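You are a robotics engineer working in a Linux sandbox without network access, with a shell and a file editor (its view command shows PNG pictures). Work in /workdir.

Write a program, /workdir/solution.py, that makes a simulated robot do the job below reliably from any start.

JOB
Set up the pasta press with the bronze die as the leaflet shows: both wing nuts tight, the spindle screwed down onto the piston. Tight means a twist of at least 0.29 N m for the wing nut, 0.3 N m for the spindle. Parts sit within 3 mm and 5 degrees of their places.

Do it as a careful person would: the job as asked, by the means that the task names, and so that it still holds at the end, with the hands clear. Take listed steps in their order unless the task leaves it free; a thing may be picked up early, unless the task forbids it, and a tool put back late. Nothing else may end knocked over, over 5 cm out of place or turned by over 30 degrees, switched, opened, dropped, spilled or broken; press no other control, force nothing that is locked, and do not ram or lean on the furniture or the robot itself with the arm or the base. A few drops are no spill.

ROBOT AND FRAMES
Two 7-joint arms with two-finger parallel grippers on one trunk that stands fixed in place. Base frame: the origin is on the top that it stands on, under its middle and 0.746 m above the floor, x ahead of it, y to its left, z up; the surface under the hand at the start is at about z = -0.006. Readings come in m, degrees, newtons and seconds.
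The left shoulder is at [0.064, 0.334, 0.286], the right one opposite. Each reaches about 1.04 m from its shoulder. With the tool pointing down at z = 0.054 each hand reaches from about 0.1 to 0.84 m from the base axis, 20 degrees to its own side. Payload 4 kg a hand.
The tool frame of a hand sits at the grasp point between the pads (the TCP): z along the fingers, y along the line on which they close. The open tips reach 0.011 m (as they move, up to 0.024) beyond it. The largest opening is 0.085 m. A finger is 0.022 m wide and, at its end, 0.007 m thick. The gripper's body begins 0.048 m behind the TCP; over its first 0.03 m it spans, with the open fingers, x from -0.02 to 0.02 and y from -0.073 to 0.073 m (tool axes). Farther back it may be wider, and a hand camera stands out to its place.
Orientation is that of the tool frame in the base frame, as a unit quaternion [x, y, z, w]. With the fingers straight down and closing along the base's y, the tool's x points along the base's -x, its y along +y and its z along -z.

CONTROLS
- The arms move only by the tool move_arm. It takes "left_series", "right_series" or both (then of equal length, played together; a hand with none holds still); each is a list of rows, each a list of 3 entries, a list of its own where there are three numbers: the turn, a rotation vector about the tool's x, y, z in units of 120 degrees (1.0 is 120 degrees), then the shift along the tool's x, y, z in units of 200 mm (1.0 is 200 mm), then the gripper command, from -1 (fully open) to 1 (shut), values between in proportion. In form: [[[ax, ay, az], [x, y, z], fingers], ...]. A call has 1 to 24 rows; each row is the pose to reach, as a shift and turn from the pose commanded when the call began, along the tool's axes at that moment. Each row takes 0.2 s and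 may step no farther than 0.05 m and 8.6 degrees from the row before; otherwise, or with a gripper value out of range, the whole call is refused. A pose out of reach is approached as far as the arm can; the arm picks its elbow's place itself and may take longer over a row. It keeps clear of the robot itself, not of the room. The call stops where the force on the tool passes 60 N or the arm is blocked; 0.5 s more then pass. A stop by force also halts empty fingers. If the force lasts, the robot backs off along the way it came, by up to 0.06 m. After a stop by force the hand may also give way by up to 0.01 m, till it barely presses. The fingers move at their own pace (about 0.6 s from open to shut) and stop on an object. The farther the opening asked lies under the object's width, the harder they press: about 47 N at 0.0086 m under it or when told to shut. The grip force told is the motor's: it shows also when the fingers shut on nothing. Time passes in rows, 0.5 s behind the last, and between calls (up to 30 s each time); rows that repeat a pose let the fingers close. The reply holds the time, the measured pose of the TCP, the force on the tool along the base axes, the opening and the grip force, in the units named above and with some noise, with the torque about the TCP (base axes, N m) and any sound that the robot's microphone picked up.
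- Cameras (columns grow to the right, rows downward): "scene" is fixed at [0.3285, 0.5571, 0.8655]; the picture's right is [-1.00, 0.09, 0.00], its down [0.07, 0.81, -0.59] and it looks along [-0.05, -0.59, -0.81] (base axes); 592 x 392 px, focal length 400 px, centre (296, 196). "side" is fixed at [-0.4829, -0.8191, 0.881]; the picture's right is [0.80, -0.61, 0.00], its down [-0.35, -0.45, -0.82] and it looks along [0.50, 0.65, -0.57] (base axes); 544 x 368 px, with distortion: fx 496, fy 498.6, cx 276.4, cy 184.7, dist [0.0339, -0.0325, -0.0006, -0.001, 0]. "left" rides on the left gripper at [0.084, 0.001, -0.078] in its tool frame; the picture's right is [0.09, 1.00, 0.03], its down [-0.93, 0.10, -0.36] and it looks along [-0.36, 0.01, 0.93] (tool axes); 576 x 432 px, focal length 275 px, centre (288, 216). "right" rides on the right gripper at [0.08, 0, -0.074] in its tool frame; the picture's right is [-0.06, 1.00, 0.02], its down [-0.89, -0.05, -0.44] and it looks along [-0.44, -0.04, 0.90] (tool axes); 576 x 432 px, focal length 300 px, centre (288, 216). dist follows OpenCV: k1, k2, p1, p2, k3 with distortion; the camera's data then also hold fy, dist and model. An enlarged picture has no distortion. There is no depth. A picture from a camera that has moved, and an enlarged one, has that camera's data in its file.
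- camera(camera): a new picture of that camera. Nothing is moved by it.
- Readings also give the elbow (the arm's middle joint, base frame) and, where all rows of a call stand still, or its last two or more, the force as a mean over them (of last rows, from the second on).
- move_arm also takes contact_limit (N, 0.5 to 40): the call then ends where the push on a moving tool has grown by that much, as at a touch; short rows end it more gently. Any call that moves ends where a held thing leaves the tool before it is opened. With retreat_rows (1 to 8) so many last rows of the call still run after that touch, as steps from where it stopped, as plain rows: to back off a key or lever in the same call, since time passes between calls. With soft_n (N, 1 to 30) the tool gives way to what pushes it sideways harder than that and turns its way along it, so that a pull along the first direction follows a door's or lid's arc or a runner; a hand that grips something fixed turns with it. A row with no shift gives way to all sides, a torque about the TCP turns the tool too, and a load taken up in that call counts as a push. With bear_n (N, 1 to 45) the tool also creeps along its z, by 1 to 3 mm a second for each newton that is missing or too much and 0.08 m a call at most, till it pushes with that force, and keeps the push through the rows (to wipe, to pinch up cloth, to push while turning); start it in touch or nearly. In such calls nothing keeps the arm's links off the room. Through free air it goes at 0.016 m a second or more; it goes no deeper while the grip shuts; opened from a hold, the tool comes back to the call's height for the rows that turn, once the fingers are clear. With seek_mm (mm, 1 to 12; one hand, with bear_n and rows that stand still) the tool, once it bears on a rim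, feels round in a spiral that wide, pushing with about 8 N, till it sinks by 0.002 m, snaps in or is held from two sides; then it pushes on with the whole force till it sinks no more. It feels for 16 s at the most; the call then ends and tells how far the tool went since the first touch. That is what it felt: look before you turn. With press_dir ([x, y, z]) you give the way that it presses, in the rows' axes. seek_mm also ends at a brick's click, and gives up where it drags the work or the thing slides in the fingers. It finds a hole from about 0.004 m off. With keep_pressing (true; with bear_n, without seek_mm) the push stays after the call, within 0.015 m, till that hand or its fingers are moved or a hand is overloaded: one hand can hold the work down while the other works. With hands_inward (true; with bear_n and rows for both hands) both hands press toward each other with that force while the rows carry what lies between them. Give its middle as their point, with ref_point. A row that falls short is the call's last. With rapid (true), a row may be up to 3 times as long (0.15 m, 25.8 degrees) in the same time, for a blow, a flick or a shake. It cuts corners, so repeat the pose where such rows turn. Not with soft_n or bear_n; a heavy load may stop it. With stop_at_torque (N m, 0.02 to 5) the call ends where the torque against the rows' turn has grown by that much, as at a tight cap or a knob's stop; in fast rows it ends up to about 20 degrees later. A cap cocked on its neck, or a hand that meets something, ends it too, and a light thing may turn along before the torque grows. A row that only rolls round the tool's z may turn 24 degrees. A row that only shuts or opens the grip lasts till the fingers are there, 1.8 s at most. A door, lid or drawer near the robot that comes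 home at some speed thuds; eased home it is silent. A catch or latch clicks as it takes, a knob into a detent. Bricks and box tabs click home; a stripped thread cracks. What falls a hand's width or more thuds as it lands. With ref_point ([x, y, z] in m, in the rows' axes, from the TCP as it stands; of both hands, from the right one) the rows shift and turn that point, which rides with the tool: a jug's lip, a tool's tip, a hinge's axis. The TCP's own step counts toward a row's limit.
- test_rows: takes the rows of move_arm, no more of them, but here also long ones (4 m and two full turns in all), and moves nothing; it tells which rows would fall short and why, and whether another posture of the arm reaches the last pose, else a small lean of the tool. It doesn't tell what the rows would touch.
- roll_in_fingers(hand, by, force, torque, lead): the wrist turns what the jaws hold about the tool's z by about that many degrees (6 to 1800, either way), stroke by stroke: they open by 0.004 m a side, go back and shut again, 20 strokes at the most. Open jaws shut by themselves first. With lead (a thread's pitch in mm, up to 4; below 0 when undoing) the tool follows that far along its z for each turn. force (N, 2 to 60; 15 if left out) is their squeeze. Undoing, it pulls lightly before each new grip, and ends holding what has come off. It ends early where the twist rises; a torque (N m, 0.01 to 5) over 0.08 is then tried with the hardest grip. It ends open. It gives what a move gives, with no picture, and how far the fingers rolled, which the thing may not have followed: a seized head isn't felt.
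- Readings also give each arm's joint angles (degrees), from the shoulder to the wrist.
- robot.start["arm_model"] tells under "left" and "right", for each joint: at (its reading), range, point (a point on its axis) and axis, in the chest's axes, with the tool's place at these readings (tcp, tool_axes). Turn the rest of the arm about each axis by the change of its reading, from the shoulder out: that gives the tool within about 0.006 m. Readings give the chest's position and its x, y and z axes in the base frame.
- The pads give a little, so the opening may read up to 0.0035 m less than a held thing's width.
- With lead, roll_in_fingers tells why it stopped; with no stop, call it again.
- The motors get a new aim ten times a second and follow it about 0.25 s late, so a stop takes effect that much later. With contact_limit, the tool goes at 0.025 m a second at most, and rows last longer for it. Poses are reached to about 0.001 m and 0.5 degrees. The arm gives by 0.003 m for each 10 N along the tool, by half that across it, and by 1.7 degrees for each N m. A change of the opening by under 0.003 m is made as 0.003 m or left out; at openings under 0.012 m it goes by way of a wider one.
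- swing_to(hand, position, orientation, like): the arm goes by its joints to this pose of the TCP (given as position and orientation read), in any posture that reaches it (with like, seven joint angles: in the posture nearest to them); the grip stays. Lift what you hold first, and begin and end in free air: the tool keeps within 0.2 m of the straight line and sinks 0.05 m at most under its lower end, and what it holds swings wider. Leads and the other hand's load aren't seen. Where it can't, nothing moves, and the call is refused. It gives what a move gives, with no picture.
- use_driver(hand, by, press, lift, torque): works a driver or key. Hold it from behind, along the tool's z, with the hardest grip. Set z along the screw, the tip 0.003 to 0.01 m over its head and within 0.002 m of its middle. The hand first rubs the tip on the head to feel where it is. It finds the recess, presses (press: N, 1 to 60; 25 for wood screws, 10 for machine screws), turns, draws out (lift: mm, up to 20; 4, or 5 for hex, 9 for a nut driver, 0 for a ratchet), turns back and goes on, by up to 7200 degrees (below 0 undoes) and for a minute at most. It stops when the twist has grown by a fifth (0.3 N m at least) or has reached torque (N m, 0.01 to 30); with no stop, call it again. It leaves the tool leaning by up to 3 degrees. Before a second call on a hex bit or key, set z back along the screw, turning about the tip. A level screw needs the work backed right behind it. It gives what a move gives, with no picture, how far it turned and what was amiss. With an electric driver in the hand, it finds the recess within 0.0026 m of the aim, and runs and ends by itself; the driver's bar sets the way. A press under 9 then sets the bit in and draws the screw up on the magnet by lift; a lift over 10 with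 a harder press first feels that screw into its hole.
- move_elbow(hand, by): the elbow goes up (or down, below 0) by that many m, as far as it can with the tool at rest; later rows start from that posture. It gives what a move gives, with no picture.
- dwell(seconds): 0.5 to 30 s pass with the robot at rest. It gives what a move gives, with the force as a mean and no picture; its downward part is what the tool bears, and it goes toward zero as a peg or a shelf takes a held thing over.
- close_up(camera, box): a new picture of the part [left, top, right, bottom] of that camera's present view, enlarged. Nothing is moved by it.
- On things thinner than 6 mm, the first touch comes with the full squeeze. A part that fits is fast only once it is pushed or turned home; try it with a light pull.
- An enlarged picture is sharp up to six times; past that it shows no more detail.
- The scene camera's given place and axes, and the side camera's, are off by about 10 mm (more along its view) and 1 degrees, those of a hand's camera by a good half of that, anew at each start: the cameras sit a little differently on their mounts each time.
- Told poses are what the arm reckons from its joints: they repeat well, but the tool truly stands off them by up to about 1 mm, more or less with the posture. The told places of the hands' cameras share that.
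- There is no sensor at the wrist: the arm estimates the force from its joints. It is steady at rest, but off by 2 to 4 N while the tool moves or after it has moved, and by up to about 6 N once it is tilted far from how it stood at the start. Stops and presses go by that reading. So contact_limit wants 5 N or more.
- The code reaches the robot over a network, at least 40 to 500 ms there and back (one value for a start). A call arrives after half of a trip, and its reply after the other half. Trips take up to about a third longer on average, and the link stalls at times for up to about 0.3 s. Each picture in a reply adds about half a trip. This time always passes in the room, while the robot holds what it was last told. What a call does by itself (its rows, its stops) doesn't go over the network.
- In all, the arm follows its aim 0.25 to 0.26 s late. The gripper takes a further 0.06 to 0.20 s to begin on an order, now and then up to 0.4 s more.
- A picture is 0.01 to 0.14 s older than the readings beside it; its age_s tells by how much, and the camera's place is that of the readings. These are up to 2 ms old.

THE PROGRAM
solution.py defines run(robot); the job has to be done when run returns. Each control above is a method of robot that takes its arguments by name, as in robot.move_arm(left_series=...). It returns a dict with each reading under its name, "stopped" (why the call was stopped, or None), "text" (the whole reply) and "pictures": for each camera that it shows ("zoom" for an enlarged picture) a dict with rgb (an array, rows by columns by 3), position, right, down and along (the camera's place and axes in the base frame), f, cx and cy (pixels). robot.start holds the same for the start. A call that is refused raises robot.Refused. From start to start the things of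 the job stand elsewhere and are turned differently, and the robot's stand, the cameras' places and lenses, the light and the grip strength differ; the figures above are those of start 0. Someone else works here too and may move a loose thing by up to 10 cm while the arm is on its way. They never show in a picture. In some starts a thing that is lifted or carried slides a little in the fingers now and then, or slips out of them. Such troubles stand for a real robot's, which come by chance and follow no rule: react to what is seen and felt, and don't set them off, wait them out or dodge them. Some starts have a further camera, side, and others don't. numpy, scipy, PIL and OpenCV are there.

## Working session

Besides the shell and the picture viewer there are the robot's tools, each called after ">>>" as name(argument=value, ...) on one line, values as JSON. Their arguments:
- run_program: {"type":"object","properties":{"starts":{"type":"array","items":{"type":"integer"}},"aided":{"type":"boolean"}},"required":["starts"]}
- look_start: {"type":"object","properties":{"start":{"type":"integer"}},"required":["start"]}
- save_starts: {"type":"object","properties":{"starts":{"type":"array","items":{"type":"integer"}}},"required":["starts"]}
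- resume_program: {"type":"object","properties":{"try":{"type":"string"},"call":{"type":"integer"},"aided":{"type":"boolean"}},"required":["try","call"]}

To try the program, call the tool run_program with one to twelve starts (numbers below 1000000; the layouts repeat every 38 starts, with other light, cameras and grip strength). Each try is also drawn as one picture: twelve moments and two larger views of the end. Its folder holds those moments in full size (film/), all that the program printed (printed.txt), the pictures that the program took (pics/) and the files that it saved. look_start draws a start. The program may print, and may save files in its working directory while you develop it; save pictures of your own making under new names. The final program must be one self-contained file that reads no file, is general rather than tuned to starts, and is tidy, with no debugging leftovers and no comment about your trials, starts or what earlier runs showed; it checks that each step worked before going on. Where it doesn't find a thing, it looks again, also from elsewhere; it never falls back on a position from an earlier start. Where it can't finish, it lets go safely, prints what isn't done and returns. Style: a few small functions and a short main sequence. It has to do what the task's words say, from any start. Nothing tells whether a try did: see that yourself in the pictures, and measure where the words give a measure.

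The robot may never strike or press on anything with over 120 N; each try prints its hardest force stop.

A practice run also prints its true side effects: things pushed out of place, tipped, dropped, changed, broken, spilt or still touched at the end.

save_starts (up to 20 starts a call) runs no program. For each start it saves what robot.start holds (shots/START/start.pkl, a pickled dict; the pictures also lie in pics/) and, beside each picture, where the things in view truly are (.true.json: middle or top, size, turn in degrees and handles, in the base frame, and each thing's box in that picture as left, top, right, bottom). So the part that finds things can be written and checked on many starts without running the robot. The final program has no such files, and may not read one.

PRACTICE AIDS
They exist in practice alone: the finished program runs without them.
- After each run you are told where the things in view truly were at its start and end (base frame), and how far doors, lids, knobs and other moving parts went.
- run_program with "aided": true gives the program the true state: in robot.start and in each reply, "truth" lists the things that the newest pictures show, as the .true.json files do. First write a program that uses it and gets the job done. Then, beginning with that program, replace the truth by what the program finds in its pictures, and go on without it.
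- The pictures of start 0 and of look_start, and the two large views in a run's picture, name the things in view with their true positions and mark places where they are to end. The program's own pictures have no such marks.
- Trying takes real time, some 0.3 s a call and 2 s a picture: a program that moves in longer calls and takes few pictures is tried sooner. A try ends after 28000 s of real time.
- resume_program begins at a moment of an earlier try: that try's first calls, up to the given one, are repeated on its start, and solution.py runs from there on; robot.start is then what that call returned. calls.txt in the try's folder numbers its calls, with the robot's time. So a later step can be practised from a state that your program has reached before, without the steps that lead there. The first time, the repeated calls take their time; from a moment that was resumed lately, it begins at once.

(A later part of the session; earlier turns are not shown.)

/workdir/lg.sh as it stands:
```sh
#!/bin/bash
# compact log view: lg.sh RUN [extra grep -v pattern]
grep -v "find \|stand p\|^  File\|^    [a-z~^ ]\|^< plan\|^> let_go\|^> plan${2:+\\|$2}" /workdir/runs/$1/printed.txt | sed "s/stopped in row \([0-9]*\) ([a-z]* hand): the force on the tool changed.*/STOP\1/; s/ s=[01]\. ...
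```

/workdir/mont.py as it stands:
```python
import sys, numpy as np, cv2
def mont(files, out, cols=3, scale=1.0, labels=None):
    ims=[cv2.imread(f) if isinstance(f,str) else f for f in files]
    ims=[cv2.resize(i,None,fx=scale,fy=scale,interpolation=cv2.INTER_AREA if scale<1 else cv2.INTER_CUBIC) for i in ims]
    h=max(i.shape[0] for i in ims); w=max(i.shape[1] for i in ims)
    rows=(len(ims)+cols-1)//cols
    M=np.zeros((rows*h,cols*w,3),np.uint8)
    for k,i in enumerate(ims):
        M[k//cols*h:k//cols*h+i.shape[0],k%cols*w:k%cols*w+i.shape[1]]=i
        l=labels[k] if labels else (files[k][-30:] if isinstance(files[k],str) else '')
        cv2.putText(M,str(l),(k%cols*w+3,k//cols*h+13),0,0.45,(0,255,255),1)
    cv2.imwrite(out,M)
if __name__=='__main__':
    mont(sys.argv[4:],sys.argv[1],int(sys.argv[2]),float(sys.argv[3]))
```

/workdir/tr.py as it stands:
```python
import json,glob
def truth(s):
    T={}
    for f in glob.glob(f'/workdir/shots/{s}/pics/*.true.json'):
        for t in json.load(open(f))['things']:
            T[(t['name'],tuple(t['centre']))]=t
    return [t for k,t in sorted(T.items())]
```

```bash
cd /workdir && sed -i "s/| cut -c1-190/| sed \"s\/{'bear_n': 5, 'stop_at_torque': 0.35}\/tw\/; s\/stopped in row \\\\([0-9]*\\\\) ([a-z]* hand): the torque grew.*\/TORQ\\\\1\/\" | cut -c1-190/" lg.sh && ./lg.sh 024_start2 ' cl .*g[01]\.[0-9]  $' | head -150
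```

```text
> install c188 t0 r1  wing nut 1
> pick c189 t0 r2  wing nut[429.5 -287.5 24.3 y148.5 t0.0] grasp right w41 [-0.0 -0.0 33.6 y-90.0 t180.0]
   fit#0 wing nut p[0] q=0.70 [429.5 -287.7 24.6 y148.5 t0.0] moved [ 0.1 -0.2  0.3]
   fit#1 wing nut p[1] q=0.67 [429.6 -287.6 25.1 y148.7 t0.0] moved [0.1 0.1 0.5]
   c194 t319 r cl [429.9 -287.4 58.9 y58.7 t179.9] F[1.4, -1.1, 0.7] T[0.33, 0.31, -0.06] w53.2 g0.1  
   fit#2 wing nut p[2] q=0.61 [430.0 -287.5 65.8 y148.6 t0.5] moved [0.4 0.1 0.2]
> hover c197 t322 r13   [294.2 71.5 149.5 y-86.6 t0.0]
   fit#3 wing nut p[3] q=0.66 [293.7 71.8 169.9 y-86.9 t0.6] moved [0.1 0.3 0.1]
   fit#4 wing nut p[4] q=0.63 [293.7 71.7 149.0 y-86.5 t0.3] moved [-0.2  0.5  0.3]
< hover True
   c204 t335 r cl [295.0 71.0 177.1 y-176.4 t179.6] F[0.2, -1.4, 2.6] T[0.16, 0.2, -0.05] w42.0 g58.4 STOP7
   c205 t340 r tw [293.9 71.6 177.4 y-5.0 t179.5] F[-0.1, -2.4, 4.9] T[0.03, 0.52, 0.01] w42.0 g57.9  
   c206 t343 r tw [294.3 71.6 177.4 y-75.2 t179.5] F[-1.7, -1.9, 4.3] T[-0.05, 0.23, 0.26] w42.0 g58.4  
< let_go wing nut[294.0 71.6 144.3 y14.6 t0.6]
   fit#6 wing nut p[6, 7] q=0.63 [294.0 71.5 142.1 y14.4 t1.3] moved [-0.  -0.1 -2.2]
> run_down c215 t357 r48  4
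> gauge c215 t357 r48   wing nut[294.0 71.5 142.1 y14.4 t1.3]
   fit#7 yoke p[8, 9] q=0.83 [298.1 15.0 122.7 y93.6 t0.2] moved [ 0.3 -0.5 -0.1]
   fit#8 wing nut p[8, 9] q=0.67 [294.2 70.7 141.7 y14.1 t1.3] moved [ 0.3 -0.8 -0.4]
< gauge 0.00693
> wind c224 t376 r63   wing nut[294.2 70.7 141.7 y14.1 t1.3] 1545.63183 8
   c226 t384 l cl [294.3 70.5 175.2 y-75.8 t179.8] F[-1.7, -1.1, 0.9] T[0.01, -0.31, 0.1] w49.3 g0.1  
   c228 t390 l tw [294.7 70.7 175.0 y176.9 t179.5] F[0.3, 1.4, 4.9] T[0.24, -0.12, 0.11] w42.0 g56.1  
   c233 t402 l cl [294.9 70.2 175.1 y-3.6 t179.8] F[-1.0, -0.3, 0.6] T[0.02, -0.07, 0.04] w50.4 g0.1  
   c235 t411 l tw [294.1 70.5 174.5 y176.8 t179.5] F[-0.5, 0.3, 4.9] T[0.11, -0.07, 0.2] w42.0 g55.8  
   c240 t423 l cl [294.8 70.8 174.2 y-3.6 t179.8] F[-1.7, -1.0, 2.0] T[0.23, -0.13, 0.23] w50.4 g0.0  
   c242 t430 l tw [294.4 70.7 173.7 y177.3 t179.7] F[1.1, -1.7, 4.0] T[-0.02, -0.16, 0.06] w42.0 g55.3  
   c247 t442 l cl [294.7 70.8 174.1 y-2.7 t179.8] F[-1.3, 0.1, 0.0] T[-0.06, -0.17, 0.1] w50.4 g0.0  
   c249 t449 l tw [294.4 70.3 173.3 y177.3 t179.8] F[0.2, -0.5, 4.8] T[-0.18, -0.25, -0.06] w42.0 g56.2  
   c254 t462 l cl [294.2 71.2 173.1 y-2.6 t179.8] F[-0.2, 0.0, 0.3] T[0.02, 0.07, 0.05] w50.4 g0.1  
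   c256 t470 l tw [294.8 70.4 173.0 y177.1 t179.7] F[-0.2, -0.8, 4.8] T[-0.21, -0.23, 0.03] w42.0 g55.5  
   c261 t482 l cl [294.5 70.8 173.0 y-2.5 t179.7] F[-0.5, 0.3, 1.3] T[-0.01, 0.0, 0.19] w50.4 g0.2  
   c263 t489 l tw [294.7 70.6 172.3 y177.4 t179.5] F[1.4, 0.0, 4.8] T[-0.5, 0.09, 0.11] w42.0 g55.8  
   c268 t501 l cl [294.0 71.2 171.8 y-2.1 t179.7] F[-0.1, -1.2, 0.9] T[0.11, 0.13, 0.09] w50.4 g0.1  
   c270 t508 l tw [295.2 70.5 171.6 y176.9 t179.6] F[0.6, -1.4, 6.0] T[-0.07, 0.02, 0.1] w42.0 g55.6  
   c275 t521 l cl [294.4 70.5 170.7 y-3.7 t179.7] F[-0.4, 0.1, 0.4] T[0.01, -0.08, -0.01] w50.4 g0.0  
   c277 t530 l tw [294.5 70.6 170.2 y177.0 t179.5] F[1.9, -1.9, 4.3] T[0.11, 0.03, -0.01] w42.0 g55.0  
   c282 t542 l cl [294.4 70.7 170.9 y-3.3 t179.8] F[0.4, 0.1, -0.2] T[0.06, 0.15, 0.05] w50.4 g0.1  
   c284 t548 l tw [294.7 70.6 170.5 y178.6 t179.5] F[1.9, -1.0, 5.0] T[0.29, 0.13, 0.1] w42.0 g56.3  
> gauge c286 t552 r213   wing nut[294.2 70.7 136.3 y-91.9 t0.0]
   fit#9 yoke p[10, 11] q=0.84 [297.7 14.8 122.0 y93.6 t0.2] moved [-0.3 -0.3 -0.7]
   fit#10 wing nut p[10, 11] q=0.70 [294.2 70.5 135.7 y-91.6 t0.0] moved [-0.  -0.1 -0.6]
< gauge 0.00168
> wind c294 t566 r224   wing nut[294.2 70.5 135.7 y-91.6 t0.0] 393.35529 8
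   c297 t576 l cl [293.5 70.6 169.7 y-1.5 t179.7] F[0.3, -0.9, 0.4] T[0.1, 0.0, 0.24] w50.4 g0.0  
   c298 t577 l cl [294.9 70.7 169.6 y-1.9 t179.7] F[-0.5, -0.6, 0.7] T[-0.07, -0.11, 0.03] w50.4 g0.0  
   c300 t585 l tw [294.1 70.3 169.1 y177.1 t179.8] F[0.3, -3.1, 4.3] T[0.19, -0.09, -0.01] w42.0 g54.9  
   c305 t597 l cl [294.6 70.7 168.0 y-2.5 t179.7] F[-1.1, -0.1, 1.0] T[0.04, -0.07, 0.04] w50.4 g0.1  
   c307 t604 l tw [294.4 70.7 167.5 y176.7 t179.7] F[1.0, 1.6, 7.3] T[-0.08, -0.35, 0.15] w42.0 g54.9  
   c312 t616 l cl [294.7 70.1 167.7 y-3.6 t179.9] F[-0.4, -0.5, 1.9] T[0.01, 0.03, 0.22] w50.4 g0.2  
   c314 t619 l tw [294.7 70.2 167.9 y-35.0 t179.7] F[-0.1, 1.9, 5.6] T[0.16, 0.05, 0.18] w42.0 g56.1  
> gauge c316 t623 r270   wing nut[294.2 70.5 134.3 y-125.0 t0.0]
   fit#11 yoke p[12, 13] q=0.83 [298.1 14.9 122.4 y93.6 t0.3] moved [0.4 0.1 0.4]
   fit#12 wing nut p[12, 13] q=0.67 [294.6 70.6 134.7 y-124.5 t0.0] moved [0.3 0.1 0.4]
< gauge 0.00030
> install c323 t633 r278  wing nut -1
> pick c326 t642 r285  wing nut[430.4 -352.9 24.1 y47.6 t0.0] grasp right w41 [-0.0 -0.0 33.6 y-90.0 t180.0]
   fit#13 wing nut p[14] q=0.66 [430.6 -353.0 24.5 y47.9 t0.0] moved [ 0.2 -0.1  0.4]
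   fit#14 wing nut p[15] q=0.67 [430.5 -353.2 24.9 y47.9 t0.0] moved [-0.2 -0.2  0.5]
   c331 t652 r cl [430.0 -353.6 59.0 y-42.2 t179.5] F[1.2, -1.0, 1.5] T[0.17, 0.23, 0.07] w53.2 g0.1  
   fit#15 wing nut p[16] q=0.65 [430.0 -353.2 65.5 y47.8 t0.5] moved [-0.4 -0.4  0.6]
> hover c334 t655 r296   [300.7 -40.7 149.5 y-86.6 t0.0]
   fit#16 wing nut p[17] q=0.63 [300.6 -41.1 169.2 y-86.7 t0.2] moved [-0.2  0.2  0.6]
   fit#17 wing nut p[18] q=0.65 [300.6 -40.7 149.8 y-86.8 t0.1] moved [-0.2 -0.1 -0.5]
< hover True
   c343 t672 r cl [302.4 -40.8 177.7 y-176.3 t180.0] F[0.6, -1.1, 0.6] T[0.12, 0.15, 0.02] w42.0 g58.0 STOP7
   c344 t684 r {'bear_n': 10, 'seek_mm': 4} [300.7 -41.1 176.5 y-175.8 t178.3] F[1.1, -0.8, -0.3] T[0.19, 0.26, 0.03] w42.0 g58.3 stopped in row 3 (right hand): it sank and bears again, or i
   c345 t690 r tw [300.2 -41.0 175.4 y-5.4 t178.0] F[2.5, 2.7, 5.2] T[-0.92, 0.08, 0.03] w42.0 g57.1  
   c346 t693 r tw [300.7 -41.2 174.5 y-84.4 t178.0] F[2.5, -1.8, 4.0] T[-0.35, 0.28, 0.28] w42.0 g56.9  
< let_go wing nut[301.6 -41.1 140.9 y5.0 t2.0]
   fit#19 wing nut p[20, 21] q=0.63 [301.5 -40.8 141.6 y5.0 t0.9] moved [-0.1  0.3  0.7]
> run_down c355 t708 r347  5
> gauge c355 t708 r347   wing nut[301.5 -40.8 141.6 y5.0 t0.9]
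   fit#20 yoke p[22, 23] q=0.77 [297.7 16.1 122.7 y93.5 t0.4] moved [-0.4  1.3  0.3]
   fit#21 wing nut p[22, 23] q=0.64 [301.2 -40.9 141.8 y4.9 t0.9] moved [-0.3 -0.   0.2]
< gauge 0.00709
> wind c363 t723 r358   wing nut[301.2 -40.9 141.8 y4.9 t0.9] 1590.74882 8
   c365 t730 r cl [301.0 -40.7 175.3 y94.9 t179.8] F[1.2, 0.2, 0.5] T[-0.03, 0.25, 0.06] w50.4 g0.2  
   c367 t737 r tw [301.3 -41.3 175.1 y-84.9 t179.8] F[-0.2, -1.5, 3.2] T[0.27, 0.36, 0.11] w42.0 g56.6  
   c372 t749 r cl [301.0 -40.6 175.0 y95.3 t180.0] F[1.3, -0.5, 1.4] T[0.0, 0.27, 0.21] w50.7 g0.0  
   c374 t756 r tw [300.9 -40.9 174.7 y-85.0 t179.5] F[-1.7, 0.5, 3.0] T[0.14, 0.14, 0.13] w42.0 g61.5  
   c379 t768 r cl [301.0 -40.9 173.6 y94.5 t179.8] F[0.6, -0.2, 1.3] T[-0.04, 0.15, 0.09] w50.7 g0.0  
   c381 t775 r tw [300.9 -41.1 173.3 y-85.1 t179.8] F[0.5, -3.1, 3.9] T[0.2, 0.26, 0.06] w42.0 g61.9  
   c386 t787 r cl [301.0 -40.2 173.7 y94.6 t179.5] F[0.5, -0.8, 0.5] T[0.15, 0.21, -0.02] w50.7 g0.0  
   c388 t797 r tw [301.4 -41.9 173.0 y-84.5 t179.5] F[0.9, -2.1, 6.8] T[0.15, 0.41, 0.1] w42.0 g55.4  
   c393 t810 r cl [301.1 -40.5 172.5 y96.6 t179.8] F[1.1, -0.1, 0.7] T[0.07, 0.32, 0.14] w50.7 g0.1  
   c395 t817 r tw [301.1 -41.4 172.1 y-84.4 t179.7] F[-2.0, -1.0, 6.3] T[-0.01, 0.17, -0.03] w42.0 g61.3  
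   c400 t829 r cl [301.3 -39.8 171.7 y95.9 t179.7] F[1.4, -0.2, 0.6] T[0.08, 0.29, 0.0] w50.7 g0.0  
   c401 t830 r cl [301.9 -41.2 172.2 y96.5 t179.7] F[1.7, -1.0, 0.7] T[0.13, 0.37, 0.14] w50.7 g0.1  
   c403 t837 r tw [300.9 -40.5 171.7 y-85.1 t179.8] F[-1.7, -2.4, 5.9] T[0.27, 0.06, 0.05] w42.0 g55.9  
   c408 t850 r cl [300.9 -40.5 171.8 y94.5 t179.9] F[0.5, -0.5, 1.5] T[0.13, 0.22, 0.13] w50.7 g0.1  
   c410 t857 r tw [301.0 -41.4 171.5 y-85.1 t179.8] F[0.8, -1.4, 4.0] T[0.18, 0.17, 0.14] w42.0 g61.9  
   c415 t869 r cl [301.1 -41.2 171.1 y94.9 t180.0] F[0.7, -1.1, 1.6] T[0.29, 0.18, 0.12] w50.7 g0.0  
   c417 t876 r tw [301.1 -40.8 170.8 y-84.6 t180.0] F[-0.4, -3.4, 6.1] T[0.11, 0.25, 0.21] w42.0 g62.0  
   c422 t888 r cl [301.6 -40.7 170.6 y95.2 t179.7] F[-0.5, -1.1, 1.2] T[0.15, -0.05, 0.26] w50.7 g0.0  
   c424 t894 r tw [300.9 -40.9 170.5 y-56.3 t179.4] F[-1.2, -1.6, 7.6] T[0.04, 0.46, 0.23] w42.0 g56.0  
> gauge c426 t898 r522   wing nut[301.2 -40.9 136.3 y-147.1 t0.0]
   fit#22 yoke p[24, 25] q=0.78 [297.8 15.9 122.8 y93.5 t0.4] moved [ 0.1 -0.2  0.1]
   fit#23 wing nut p[24, 25] q=0.65 [301.0 -40.9 134.8 y-147.4 t0.0] moved [-0.2 -0.  -1.4]
< gauge -0.00000
> tighten c433 t908 r532  5
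> wind c433 t908 r532   wing nut[301.0 -40.9 134.8 y-147.4 t0.0] 720 2
   c435 t915 r cl [300.4 -41.3 168.4 y122.6 t179.5] F[0.7, -0.4, 1.2] T[-0.01, 0.19, 0.07] w50.7 g0.0  
   c437 t923 r tw [301.2 -40.8 168.7 y75.0 t179.6] F[1.0, -1.4, 5.5] T[-0.08, 0.36, 0.17] w42.0 g60.1  
   c438 t928 r tw [301.3 -41.0 168.6 y27.0 t179.5] F[2.6, -1.8, 4.5] T[0.09, 0.4, 0.18] w42.0 g60.7  
   c439 t934 r tw [301.3 -41.2 168.4 y-20.9 t179.7] F[1.4, -3.4, 4.5] T[0.12, 0.25, 0.18] w42.0 g60.5  
   c440 t940 r tw [301.2 -41.3 168.1 y-68.1 t179.5] F[1.9, -3.5, 4.3] T[0.15, 0.12, 0.34] w42.0 g60.2  
   c441 t943 r tw [301.2 -41.2 167.6 y-82.8 t179.7] F[3.5, -1.5, -0.5] T[0.16, 0.37, -0.06] w42.0 g59.9 TORQ8
> holds_tight c441 t943 r590 
   c442 t944 r {} [301.3 -41.2 167.4 y-83.0 t179.5] F[-2.3, -2.0, 2.2] T[0.22, -0.47, 0.29] w42.0 g60.3  
   c443 t944 r {} [301.3 -41.2 167.3 y-83.4 t179.5] F[1.1, -0.9, 1.0] T[0.18, 0.97, 0.47] w42.0 g59.4  
   c444 t945 r {} [301.3 -41.2 167.2 y-84.0 t179.6] F[5.4, -0.8, -0.6] T[0.0, 1.08, 0.33] w42.0 g59.7  
   c445 t946 r {} [301.3 -41.2 167.2 y-84.7 t179.4] F[-2.6, -1.2, 0.8] T[0.1, -0.52, 0.57] w42.0 g59.6  
< holds_tight True
< wind True
> gauge c447 t949 r603   wing nut[301.0 -40.9 134.1 y6.2 t0.0]
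   fit#24 yoke p[26, 27] q=0.78 [297.7 15.8 123.7 y93.7 t0.7] moved [-0.1 -0.1  0.9]
   fit#25 wing nut p[26, 27] q=0.65 [301.0 -40.7 135.4 y6.8 t0.0] moved [0.  0.2 1.3]
< gauge -0.00035
> tighten c454 t960 r613  4
> wind c454 t960 r613   wing nut[294.6 70.6 134.7 y-124.5 t0.0] 720 2
   c459 t977 l cl [295.1 70.8 168.1 y-34.6 t179.8] F[1.7, -0.5, 1.1] T[-0.14, 0.32, 0.13] w50.4 g0.0  
   c461 t985 l tw [294.7 70.4 168.1 y-81.8 t179.9] F[0.1, 0.6, 8.6] T[-0.05, 0.77, 0.12] w42.0 g55.7  
   c462 t989 l tw [294.6 70.3 167.3 y-101.9 t179.6] F[0.6, -1.0, 2.2] T[0.28, 0.58, -0.18] w42.0 g55.2 TORQ12
> holds_tight c462 t989 r650 
   c463 t990 l {} [294.6 70.3 167.2 y-102.0 t179.6] F[-0.5, -2.3, -0.6] T[0.21, -0.56, 0.21] w42.0 g55.7  
   c464 t991 l {} [294.6 70.3 167.1 y-102.3 t179.6] F[-1.9, 0.8, 1.5] T[-0.3, -0.68, -0.15] w42.0 g55.5  
   c465 t992 l {} [294.6 70.4 167.1 y-103.2 t179.6] F[1.8, 0.2, 2.9] T[0.19, 0.93, 0.02] w42.0 g55.8  
   c466 t993 l {} [294.6 70.4 167.0 y-103.6 t179.6] F[-0.2, -1.5, -1.2] T[-0.08, -0.59, 0.04] w42.0 g55.6  
   c467 t994 l {} [294.6 70.4 166.9 y-104.4 t179.6] F[0.0, 0.3, 4.3] T[-0.15, 0.35, -0.17] w42.0 g55.3  
   c468 t995 l {} [294.6 70.4 166.9 y-105.0 t179.8] F[2.0, -0.6, 0.8] T[0.03, 0.75, -0.01] w42.0 g55.7  
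   c469 t996 l {} [294.5 70.4 167.0 y-105.7 t180.0] F[1.7, -0.1, 0.3] T[0.11, 0.72, 0.31] w42.0 g55.4  
   c470 t996 l {} [294.5 70.5 166.9 y-106.1 t180.0] F[2.0, -1.6, 0.8] T[0.28, 0.84, 0.29] w42.0 g55.4  
   c471 t997 l {} [294.5 70.5 166.9 y-106.7 t179.9] F[2.3, -1.2, 1.2] T[0.35, 1.0, 0.31] w42.0 g55.0  
   c472 t998 l {} [294.6 70.5 166.9 y-107.2 t179.8] F[-0.9, 1.0, 3.4] T[-0.15, 0.3, 0.08] w42.0 g55.5  
   c473 t999 l {} [294.6 70.5 166.9 y-107.8 t179.9] F[2.6, -3.0, 0.3] T[0.53, 0.92, 0.31] w42.0 g55.1  
   c474 t1000 l {} [294.6 70.5 166.9 y-108.6 t179.8] F[1.3, -1.2, 0.0] T[0.24, 0.87, 0.31] w42.0 g55.4  
   c475 t1001 l {} [294.6 70.5 167.0 y-109.2 t179.8] F[-1.3, 0.7, -0.2] T[-0.27, -0.18, 0.38] w42.0 g55.2  
   c476 t1002 l {} [294.6 70.5 167.0 y-109.8 t179.8] F[-0.5, -1.4, -1.3] T[-0.39, -0.68, 0.33] w42.0 g55.8  
   c477 t1003 l {} [294.6 70.5 167.0 y-110.1 t179.9] F[-1.4, 0.3, -1.8] T[-0.23, -0.65, 0.03] w42.0 g54.8  
< holds_tight False
   c482 t1015 l cl [294.6 70.6 168.1 y69.6 t179.6] F[-0.1, -0.6, 1.1] T[-0.03, 0.12, -0.08] w50.4 g0.0  
   c484 t1018 l tw [294.8 70.5 168.4 y68.7 t179.6] F[1.6, -1.7, 1.3] T[0.38, 0.83, 0.07] w42.0 g56.3 TORQ3
> holds_tight c484 t1018 r697 
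   c485 t1019 l {} [294.8 70.6 168.3 y68.7 t179.6] F[-0.7, 0.3, 2.6] T[-0.36, 0.27, -0.08] w42.0 g55.8  
   c486 t1020 l {} [294.8 70.6 168.2 y68.5 t179.7] F[0.9, -1.0, 0.1] T[-0.2, -0.46, 0.39] w42.0 g55.7  
   c487 t1020 l {} [294.8 70.6 168.2 y68.0 t179.6] F[0.7, 0.1, 3.3] T[-0.03, 0.66, 0.18] w42.0 g56.0  
   c488 t1021 l {} [294.8 70.7 168.1 y67.3 t179.6] F[3.3, -1.8, -0.5] T[0.41, 0.84, 0.5] w42.0 g55.6  
   c489 t1022 l {} [294.8 70.6 168.1 y66.7 t179.7] F[-1.3, 0.1, 0.0] T[-0.35, -0.66, 0.24] w42.0 g55.5  
   c490 t1023 l {} [294.9 70.7 168.0 y66.1 t179.8] F[1.9, -0.9, 0.5] T[0.36, 0.74, 0.57] w42.0 g55.5  
```

```bash
cd /workdir && ./lg.sh 024_start2 ' cl .*g[01]\.[0-9] *$' | sed -n '/^   c490/,$p' | grep -v " cl .*g[01]\.[0-9] *$" | head -90; tail -n 3 runs/024_start2/printed.txt | cut -c1-100
```

```text
   c490 t1023 l {} [294.9 70.7 168.0 y66.1 t179.8] F[1.9, -0.9, 0.5] T[0.36, 0.74, 0.57] w42.0 g55.5  
< holds_tight True
< wind True
> gauge c492 t1026 r712   wing nut[294.6 70.6 134.5 y156.1 t0.0]
   fit#26 yoke p[28, 29] q=0.81 [298.1 14.9 122.7 y93.6 t0.5] moved [ 0.4 -1.  -1.1]
   fit#27 wing nut p[28, 29] q=0.70 [294.6 70.6 135.6 y159.8 t0.0] moved [ 0.  -0.   1.2]
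< gauge 0.00093
> install c499 t1037 r720  spindle
> pick c500 t1037 r722  spindle[335.1 -144.6 -2.5 y-90.0 t85.5] grasp left w15 [0.0 16.5 54.6 y90.0 t135.0]
   fit#28 spindle p[30] q=0.63 [335.6 -145.3 -2.6 y-89.7 t85.5] moved [ 0.4 -0.7 -0.1]
   fit#29 spindle p[31] q=0.48 [335.7 -145.0 -2.6 y-89.5 t85.5] moved [ 0.1  0.3 -0. ]
   fit#30 spindle p[32] q=0.35 [334.0 -145.5 37.1 y-89.3 t86.2] moved [-1.5  0.  -0.9]
> put_down c509 t1055 r736   [147.5 -124.6 -10.0 y90.0 t0.0]
> hover c509 t1055 r736   [147.5 -124.6 -5.0 y90.0 t0.0]
   fit#31 spindle p[33] q=0.37 [144.0 -124.4 14.8 y90.0 t3.0] moved [-3.5  0.1 -0.6]
   fit#32 spindle p[34] q=0.37 [147.8 -124.2 -5.1 y89.9 t0.4] moved [-0.5  0.3  0.2]
< hover True
   c515 t1066 l cl [130.8 -124.3 44.4 y-179.6 t131.0] F[1.5, 0.1, -3.9] T[-0.08, -0.12, -0.1] w15.7 g57.6 STOP7
< let_go spindle[148.0 -124.2 -8.1 y90.0 t0.3]
> pick c518 t1069 r751  spindle[148.0 -124.2 -8.1 y90.0 t0.3] grasp left w26 [-0.0 0.0 95.2 y180.0 t180.0]
   fit#33 spindle p[35] q=0.72 [149.9 -124.7 -9.3 y90.4 t0.3] moved [ 1.9 -0.4 -1.2]
   fit#34 spindle p[36] q=0.75 [150.0 -124.4 -10.1 y90.3 t0.3] moved [ 0.2  0.3 -0.8]
   fit#35 spindle p[37] q=0.71 [150.0 -122.5 29.2 y90.4 t1.3] moved [-0.3  2.3 -1.1]
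> hover c526 t1082 r761   [297.5 15.4 157.6 y-101.6 t0.0]
   fit#36 spindle p[38] q=0.71 [297.2 14.7 177.1 y-101.5 t0.4] moved [ 0.1 -0.3 -0. ]
   fit#37 spindle p[39] q=0.69 [297.3 15.7 157.4 y-101.4 t0.1] moved [-0.1 -0.  -0.3]
< hover True
   c534 t1096 l cl [297.8 13.6 249.3 y78.6 t179.0] F[0.0, -0.3, -1.0] T[-0.13, 0.1, -0.03] w26.0 g57.9 STOP6
   c535 t1114 l {'bear_n': 10, 'seek_mm': 4} [297.8 13.1 249.3 y80.9 t177.2] F[1.6, -3.3, 6.2] T[-0.05, 0.02, -0.05] w26.0 g57.8  {'the left tool went since the first touch': [0.0, -0.0006, 
   c536 t1120 l tw [298.1 15.0 247.3 y-109.3 t179.7] F[5.0, -3.3, 2.9] T[-0.11, -0.44, 0.04] w26.0 g56.8  
   c537 t1122 l tw [299.1 14.1 246.2 y170.7 t178.1] F[6.2, -2.0, 3.1] T[-0.4, -0.48, 0.06] w26.0 g58.1  
< let_go spindle[298.4 15.4 149.7 y-9.3 t1.1]
   fit#39 spindle p[41, 42] q=0.70 [297.7 14.5 151.0 y-9.6 t0.3] moved [-0.7 -0.9  1.4]
> run_down c548 t1141 r848  6
> gauge c548 t1141 r848   spindle[297.7 14.5 151.0 y-9.6 t0.3]
   fit#40 yoke p[43, 44] q=0.73 [298.0 14.8 123.0 y93.7 t0.1] moved [-0.1 -0.   0.3]
   fit#41 spindle p[43, 44] q=0.72 [297.7 14.5 151.0 y-9.6 t0.3] moved [-0. -0.  0.]
< gauge 0.01603
> wind c556 t1156 r859   spindle[297.7 14.5 151.0 y-9.6 t0.3] 1474.05736 8
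   c561 t1174 l tw [298.3 14.7 244.8 y172.2 t179.5] F[2.9, 5.0, 4.0] T[0.12, 0.01, 0.12] w26.0 g55.4  
   c568 t1193 l tw [298.1 14.6 242.7 y172.4 t179.7] F[1.1, 3.9, 5.3] T[0.03, 0.11, 0.06] w26.0 g55.3  
   c575 t1213 l tw [298.2 14.8 240.8 y171.9 t179.6] F[2.2, 0.8, 3.2] T[-0.08, 0.0, 0.14] w26.0 g55.7  
   c584 t1234 l tw [298.6 14.3 239.9 y172.4 t179.6] F[0.5, 4.6, 4.2] T[-0.34, -0.01, 0.0] w26.0 g55.2  
   c591 t1256 l tw [298.1 14.8 238.5 y172.0 t179.7] F[1.4, 2.0, 4.4] T[0.01, 0.24, 0.03] w26.0 g55.2  
   c598 t1275 l tw [298.1 14.8 237.5 y172.5 t179.6] F[1.2, 5.6, 4.4] T[-0.22, -0.08, 0.01] w26.0 g55.6  
   c605 t1295 l tw [298.8 14.6 235.3 y172.0 t179.7] F[2.9, 3.4, 5.0] T[0.2, 0.27, -0.05] w26.0 g55.4  
   c612 t1315 l tw [298.4 15.1 233.5 y-173.2 t179.5] F[-0.3, -0.8, 0.4] T[0.09, -0.07, -0.09] w26.0 g55.9 TORQ22
> holds_tight c612 t1315 r1064 
   c613 t1316 l {} [298.4 15.1 233.5 y-173.2 t179.5] F[-0.5, -1.2, 0.3] T[0.06, -0.05, 0.1] w26.0 g55.7  
   c614 t1317 l {} [298.4 15.1 233.5 y-173.2 t179.5] F[-0.6, -1.6, 0.1] T[0.07, -0.02, 0.37] w26.0 g55.8  
   c615 t1318 l {} [298.4 15.1 233.5 y-173.7 t179.5] F[-0.4, -1.8, 0.6] T[0.12, 0.04, 0.52] w26.0 g56.2  
   c616 t1318 l {} [298.4 15.1 233.5 y-174.2 t179.6] F[-0.5, -1.9, 0.5] T[0.09, 0.1, 0.72] w26.0 g54.7  
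< holds_tight True
< wind True
> gauge c618 t1321 r1074   spindle[297.7 14.5 139.2 y5.7 t0.0]
   fit#42 yoke p[45, 46] q=0.83 [297.8 15.0 122.3 y93.6 t0.2] moved [-0.2  0.1 -0.6]
   fit#43 spindle p[45, 46] q=0.81 [297.7 14.9 134.8 y6.4 t0.0] moved [ 0.1  0.4 -4.4]
< gauge 0.00045
> tighten c626 t1336 r1085  6
> wind c626 t1336 r1085   spindle[297.7 14.9 134.8 y6.4 t0.0] 720 2
   c634 t1352 l tw [297.7 14.6 230.6 y5.8 t179.6] F[0.5, 0.8, -1.0] T[-0.34, -0.14, -0.36] w26.0 g55.8 TORQ2
> holds_tight c634 t1352 r1098 
   c635 t1353 l {} [297.7 14.6 230.6 y5.8 t179.6] F[-0.3, 1.0, -1.1] T[-0.29, -0.11, 0.05] w26.0 g55.6  
   c636 t1354 l {} [297.7 14.6 230.6 y5.3 t179.6] F[-0.3, 0.4, -1.4] T[-0.21, -0.07, 0.01] w26.0 g54.8  
   c637 t1354 l {} [297.8 14.6 230.6 y4.8 t179.5] F[0.1, -0.2, -0.9] T[-0.15, 0.03, 0.04] w26.0 g55.6  
   c638 t1355 l {} [297.8 14.6 230.6 y4.6 t179.6] F[0.3, -0.6, -1.1] T[-0.1, 0.07, 0.25] w26.0 g55.5  
   c639 t1356 l {} [297.9 14.7 230.6 y4.2 t179.5] F[-0.2, -1.2, -0.8] T[-0.03, -0.01, 0.42] w26.0 g55.4  
   c640 t1357 l {} [298.0 14.7 230.6 y3.7 t179.6] F[0.0, -1.3, -1.0] T[0.02, -0.03, 0.42] w26.0 g55.6  
   c641 t1358 l {} [298.4 14.8 230.7 y2.9 t179.6] F[0.0, -0.4, -0.8] T[-0.06, 0.03, 0.42] w26.0 g55.2  
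   c642 t1359 l {} [298.4 14.8 230.7 y2.4 t179.6] F[2.4, -2.4, -0.1] T[0.0, 0.11, 0.44] w26.0 g54.8  
   c643 t1360 l {} [298.4 14.7 230.7 y1.9 t179.6] F[3.4, -0.8, -0.2] T[-0.11, 0.17, 0.45] w26.0 g54.9  
   c644 t1361 l {} [298.5 14.8 230.7 y1.1 t179.6] F[2.9, -1.3, -0.8] T[-0.24, 0.25, 0.46] w26.0 g55.0  
   c645 t1362 l {} [298.5 14.7 230.7 y0.7 t179.5] F[4.0, -0.3, -0.3] T[-0.16, 0.29, 0.43] w26.0 g54.8  
   c646 t1362 l {} [298.4 14.7 230.7 y-0.2 t179.5] F[3.0, -1.4, -0.3] T[-0.11, 0.25, 0.31] w26.0 g54.9  
   c647 t1363 l {} [298.2 14.7 230.7 y-0.9 t179.6] F[3.0, -1.6, -0.2] T[-0.06, 0.25, 0.33] w25.5 g54.7  
   c648 t1364 l {} [298.2 14.7 230.7 y-1.1 t179.6] F[1.1, -0.3, -0.3] T[-0.08, 0.23, 0.37] w25.5 g54.7  
   c649 t1365 l {} [298.2 14.7 230.7 y-1.8 t179.6] F[0.8, -0.8, -0.4] T[-0.06, 0.22, 0.4] w25.5 g54.7  
< holds_tight False
   c655 t1374 l tw [298.1 14.9 230.1 y-1.9 t179.9] F[1.6, -1.2, 1.3] T[-0.02, 0.22, -0.03] w25.5 g55.4 TORQ2
> holds_tight c655 t1374 r1135 
   c656 t1375 l {} [298.1 14.9 230.1 y-1.9 t179.9] F[1.3, -0.7, 0.9] T[-0.01, 0.23, 0.15] w25.5 g55.1  
   c657 t1376 l {} [298.1 14.9 230.1 y-2.5 t179.9] F[1.2, -0.5, 0.7] T[-0.03, 0.23, 0.34] w25.5 g55.9  
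   c658 t1377 l {} [298.1 14.9 230.1 y-3.0 t179.9] F[1.3, -0.7, 0.6] T[-0.03, 0.34, 0.32] w25.5 g55.1  
   c659 t1378 l {} [298.1 14.9 230.1 y-3.1 t179.9] F[1.1, -0.9, 0.6] T[-0.01, 0.3, 0.55] w25.5 g56.0  
   c660 t1379 l {} [298.2 14.9 230.1 y-3.4 t179.9] F[1.7, -0.3, 0.1] T[-0.11, 0.28, 0.64] w25.5 g55.2  
< holds_tight True
< wind True
> gauge c662 t1382 r1146   spindle[297.7 14.9 134.7 y-3.8 t0.0]
   fit#44 yoke p[47, 48] q=0.76 [298.0 14.9 122.7 y93.6 t0.1] moved [ 0.3 -0.1  0.4]
   fit#45 spindle p[47, 48] q=0.31 [297.9 14.8 134.4 y-4.6 t0.0] moved [ 0.2 -0.1 -0.4]
[]
END c727 t1484 r1231
                                                                                                    
```

View /workdir/runs/024_start2/film.png

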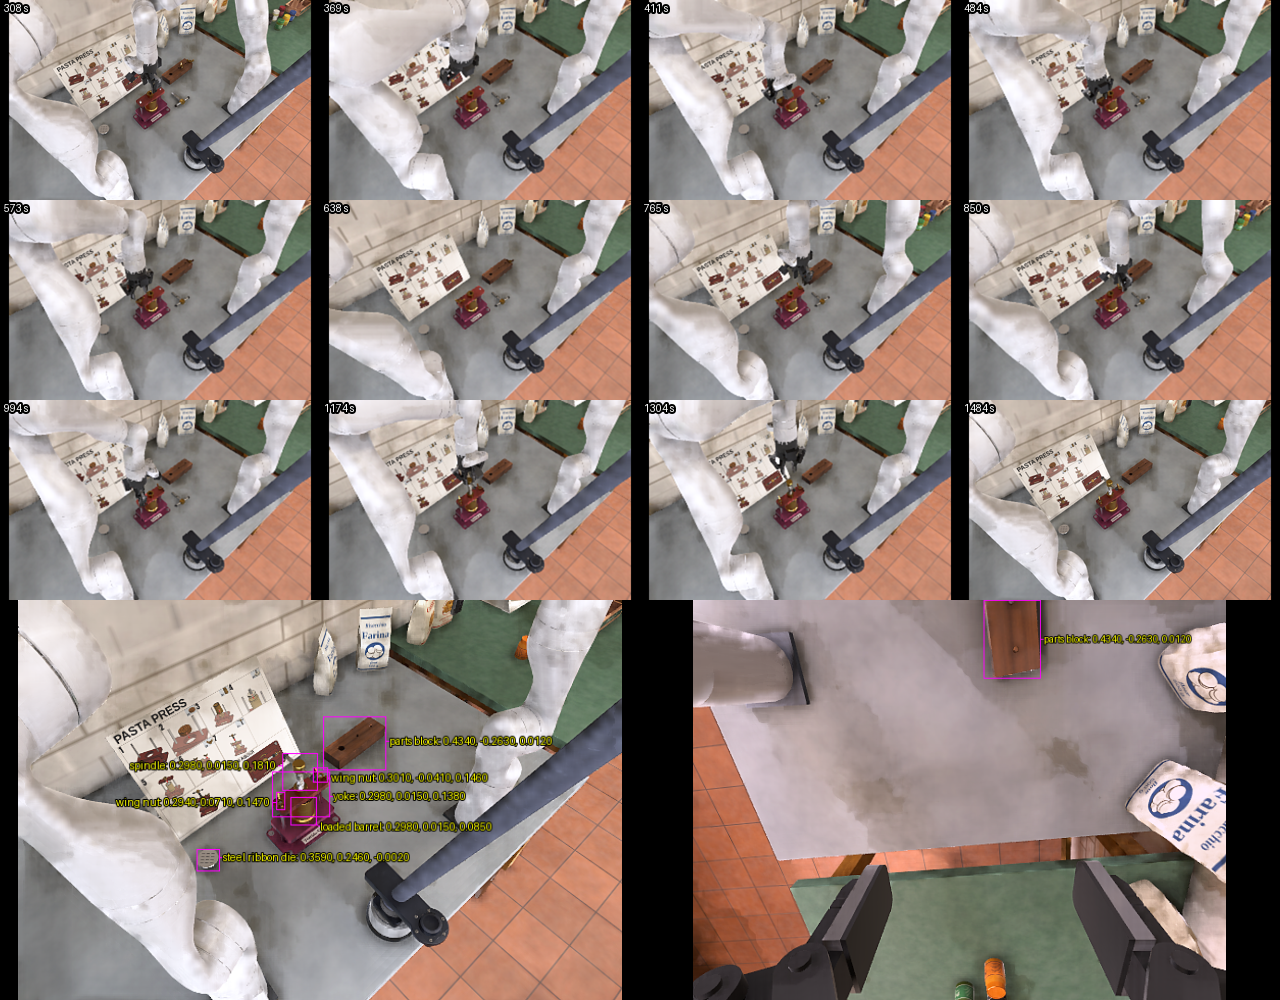

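```bash
cd /workdir; python3 off.py 024_start2 28 29 30 32 34 35 37 39 43
```

```text
(no output)
```

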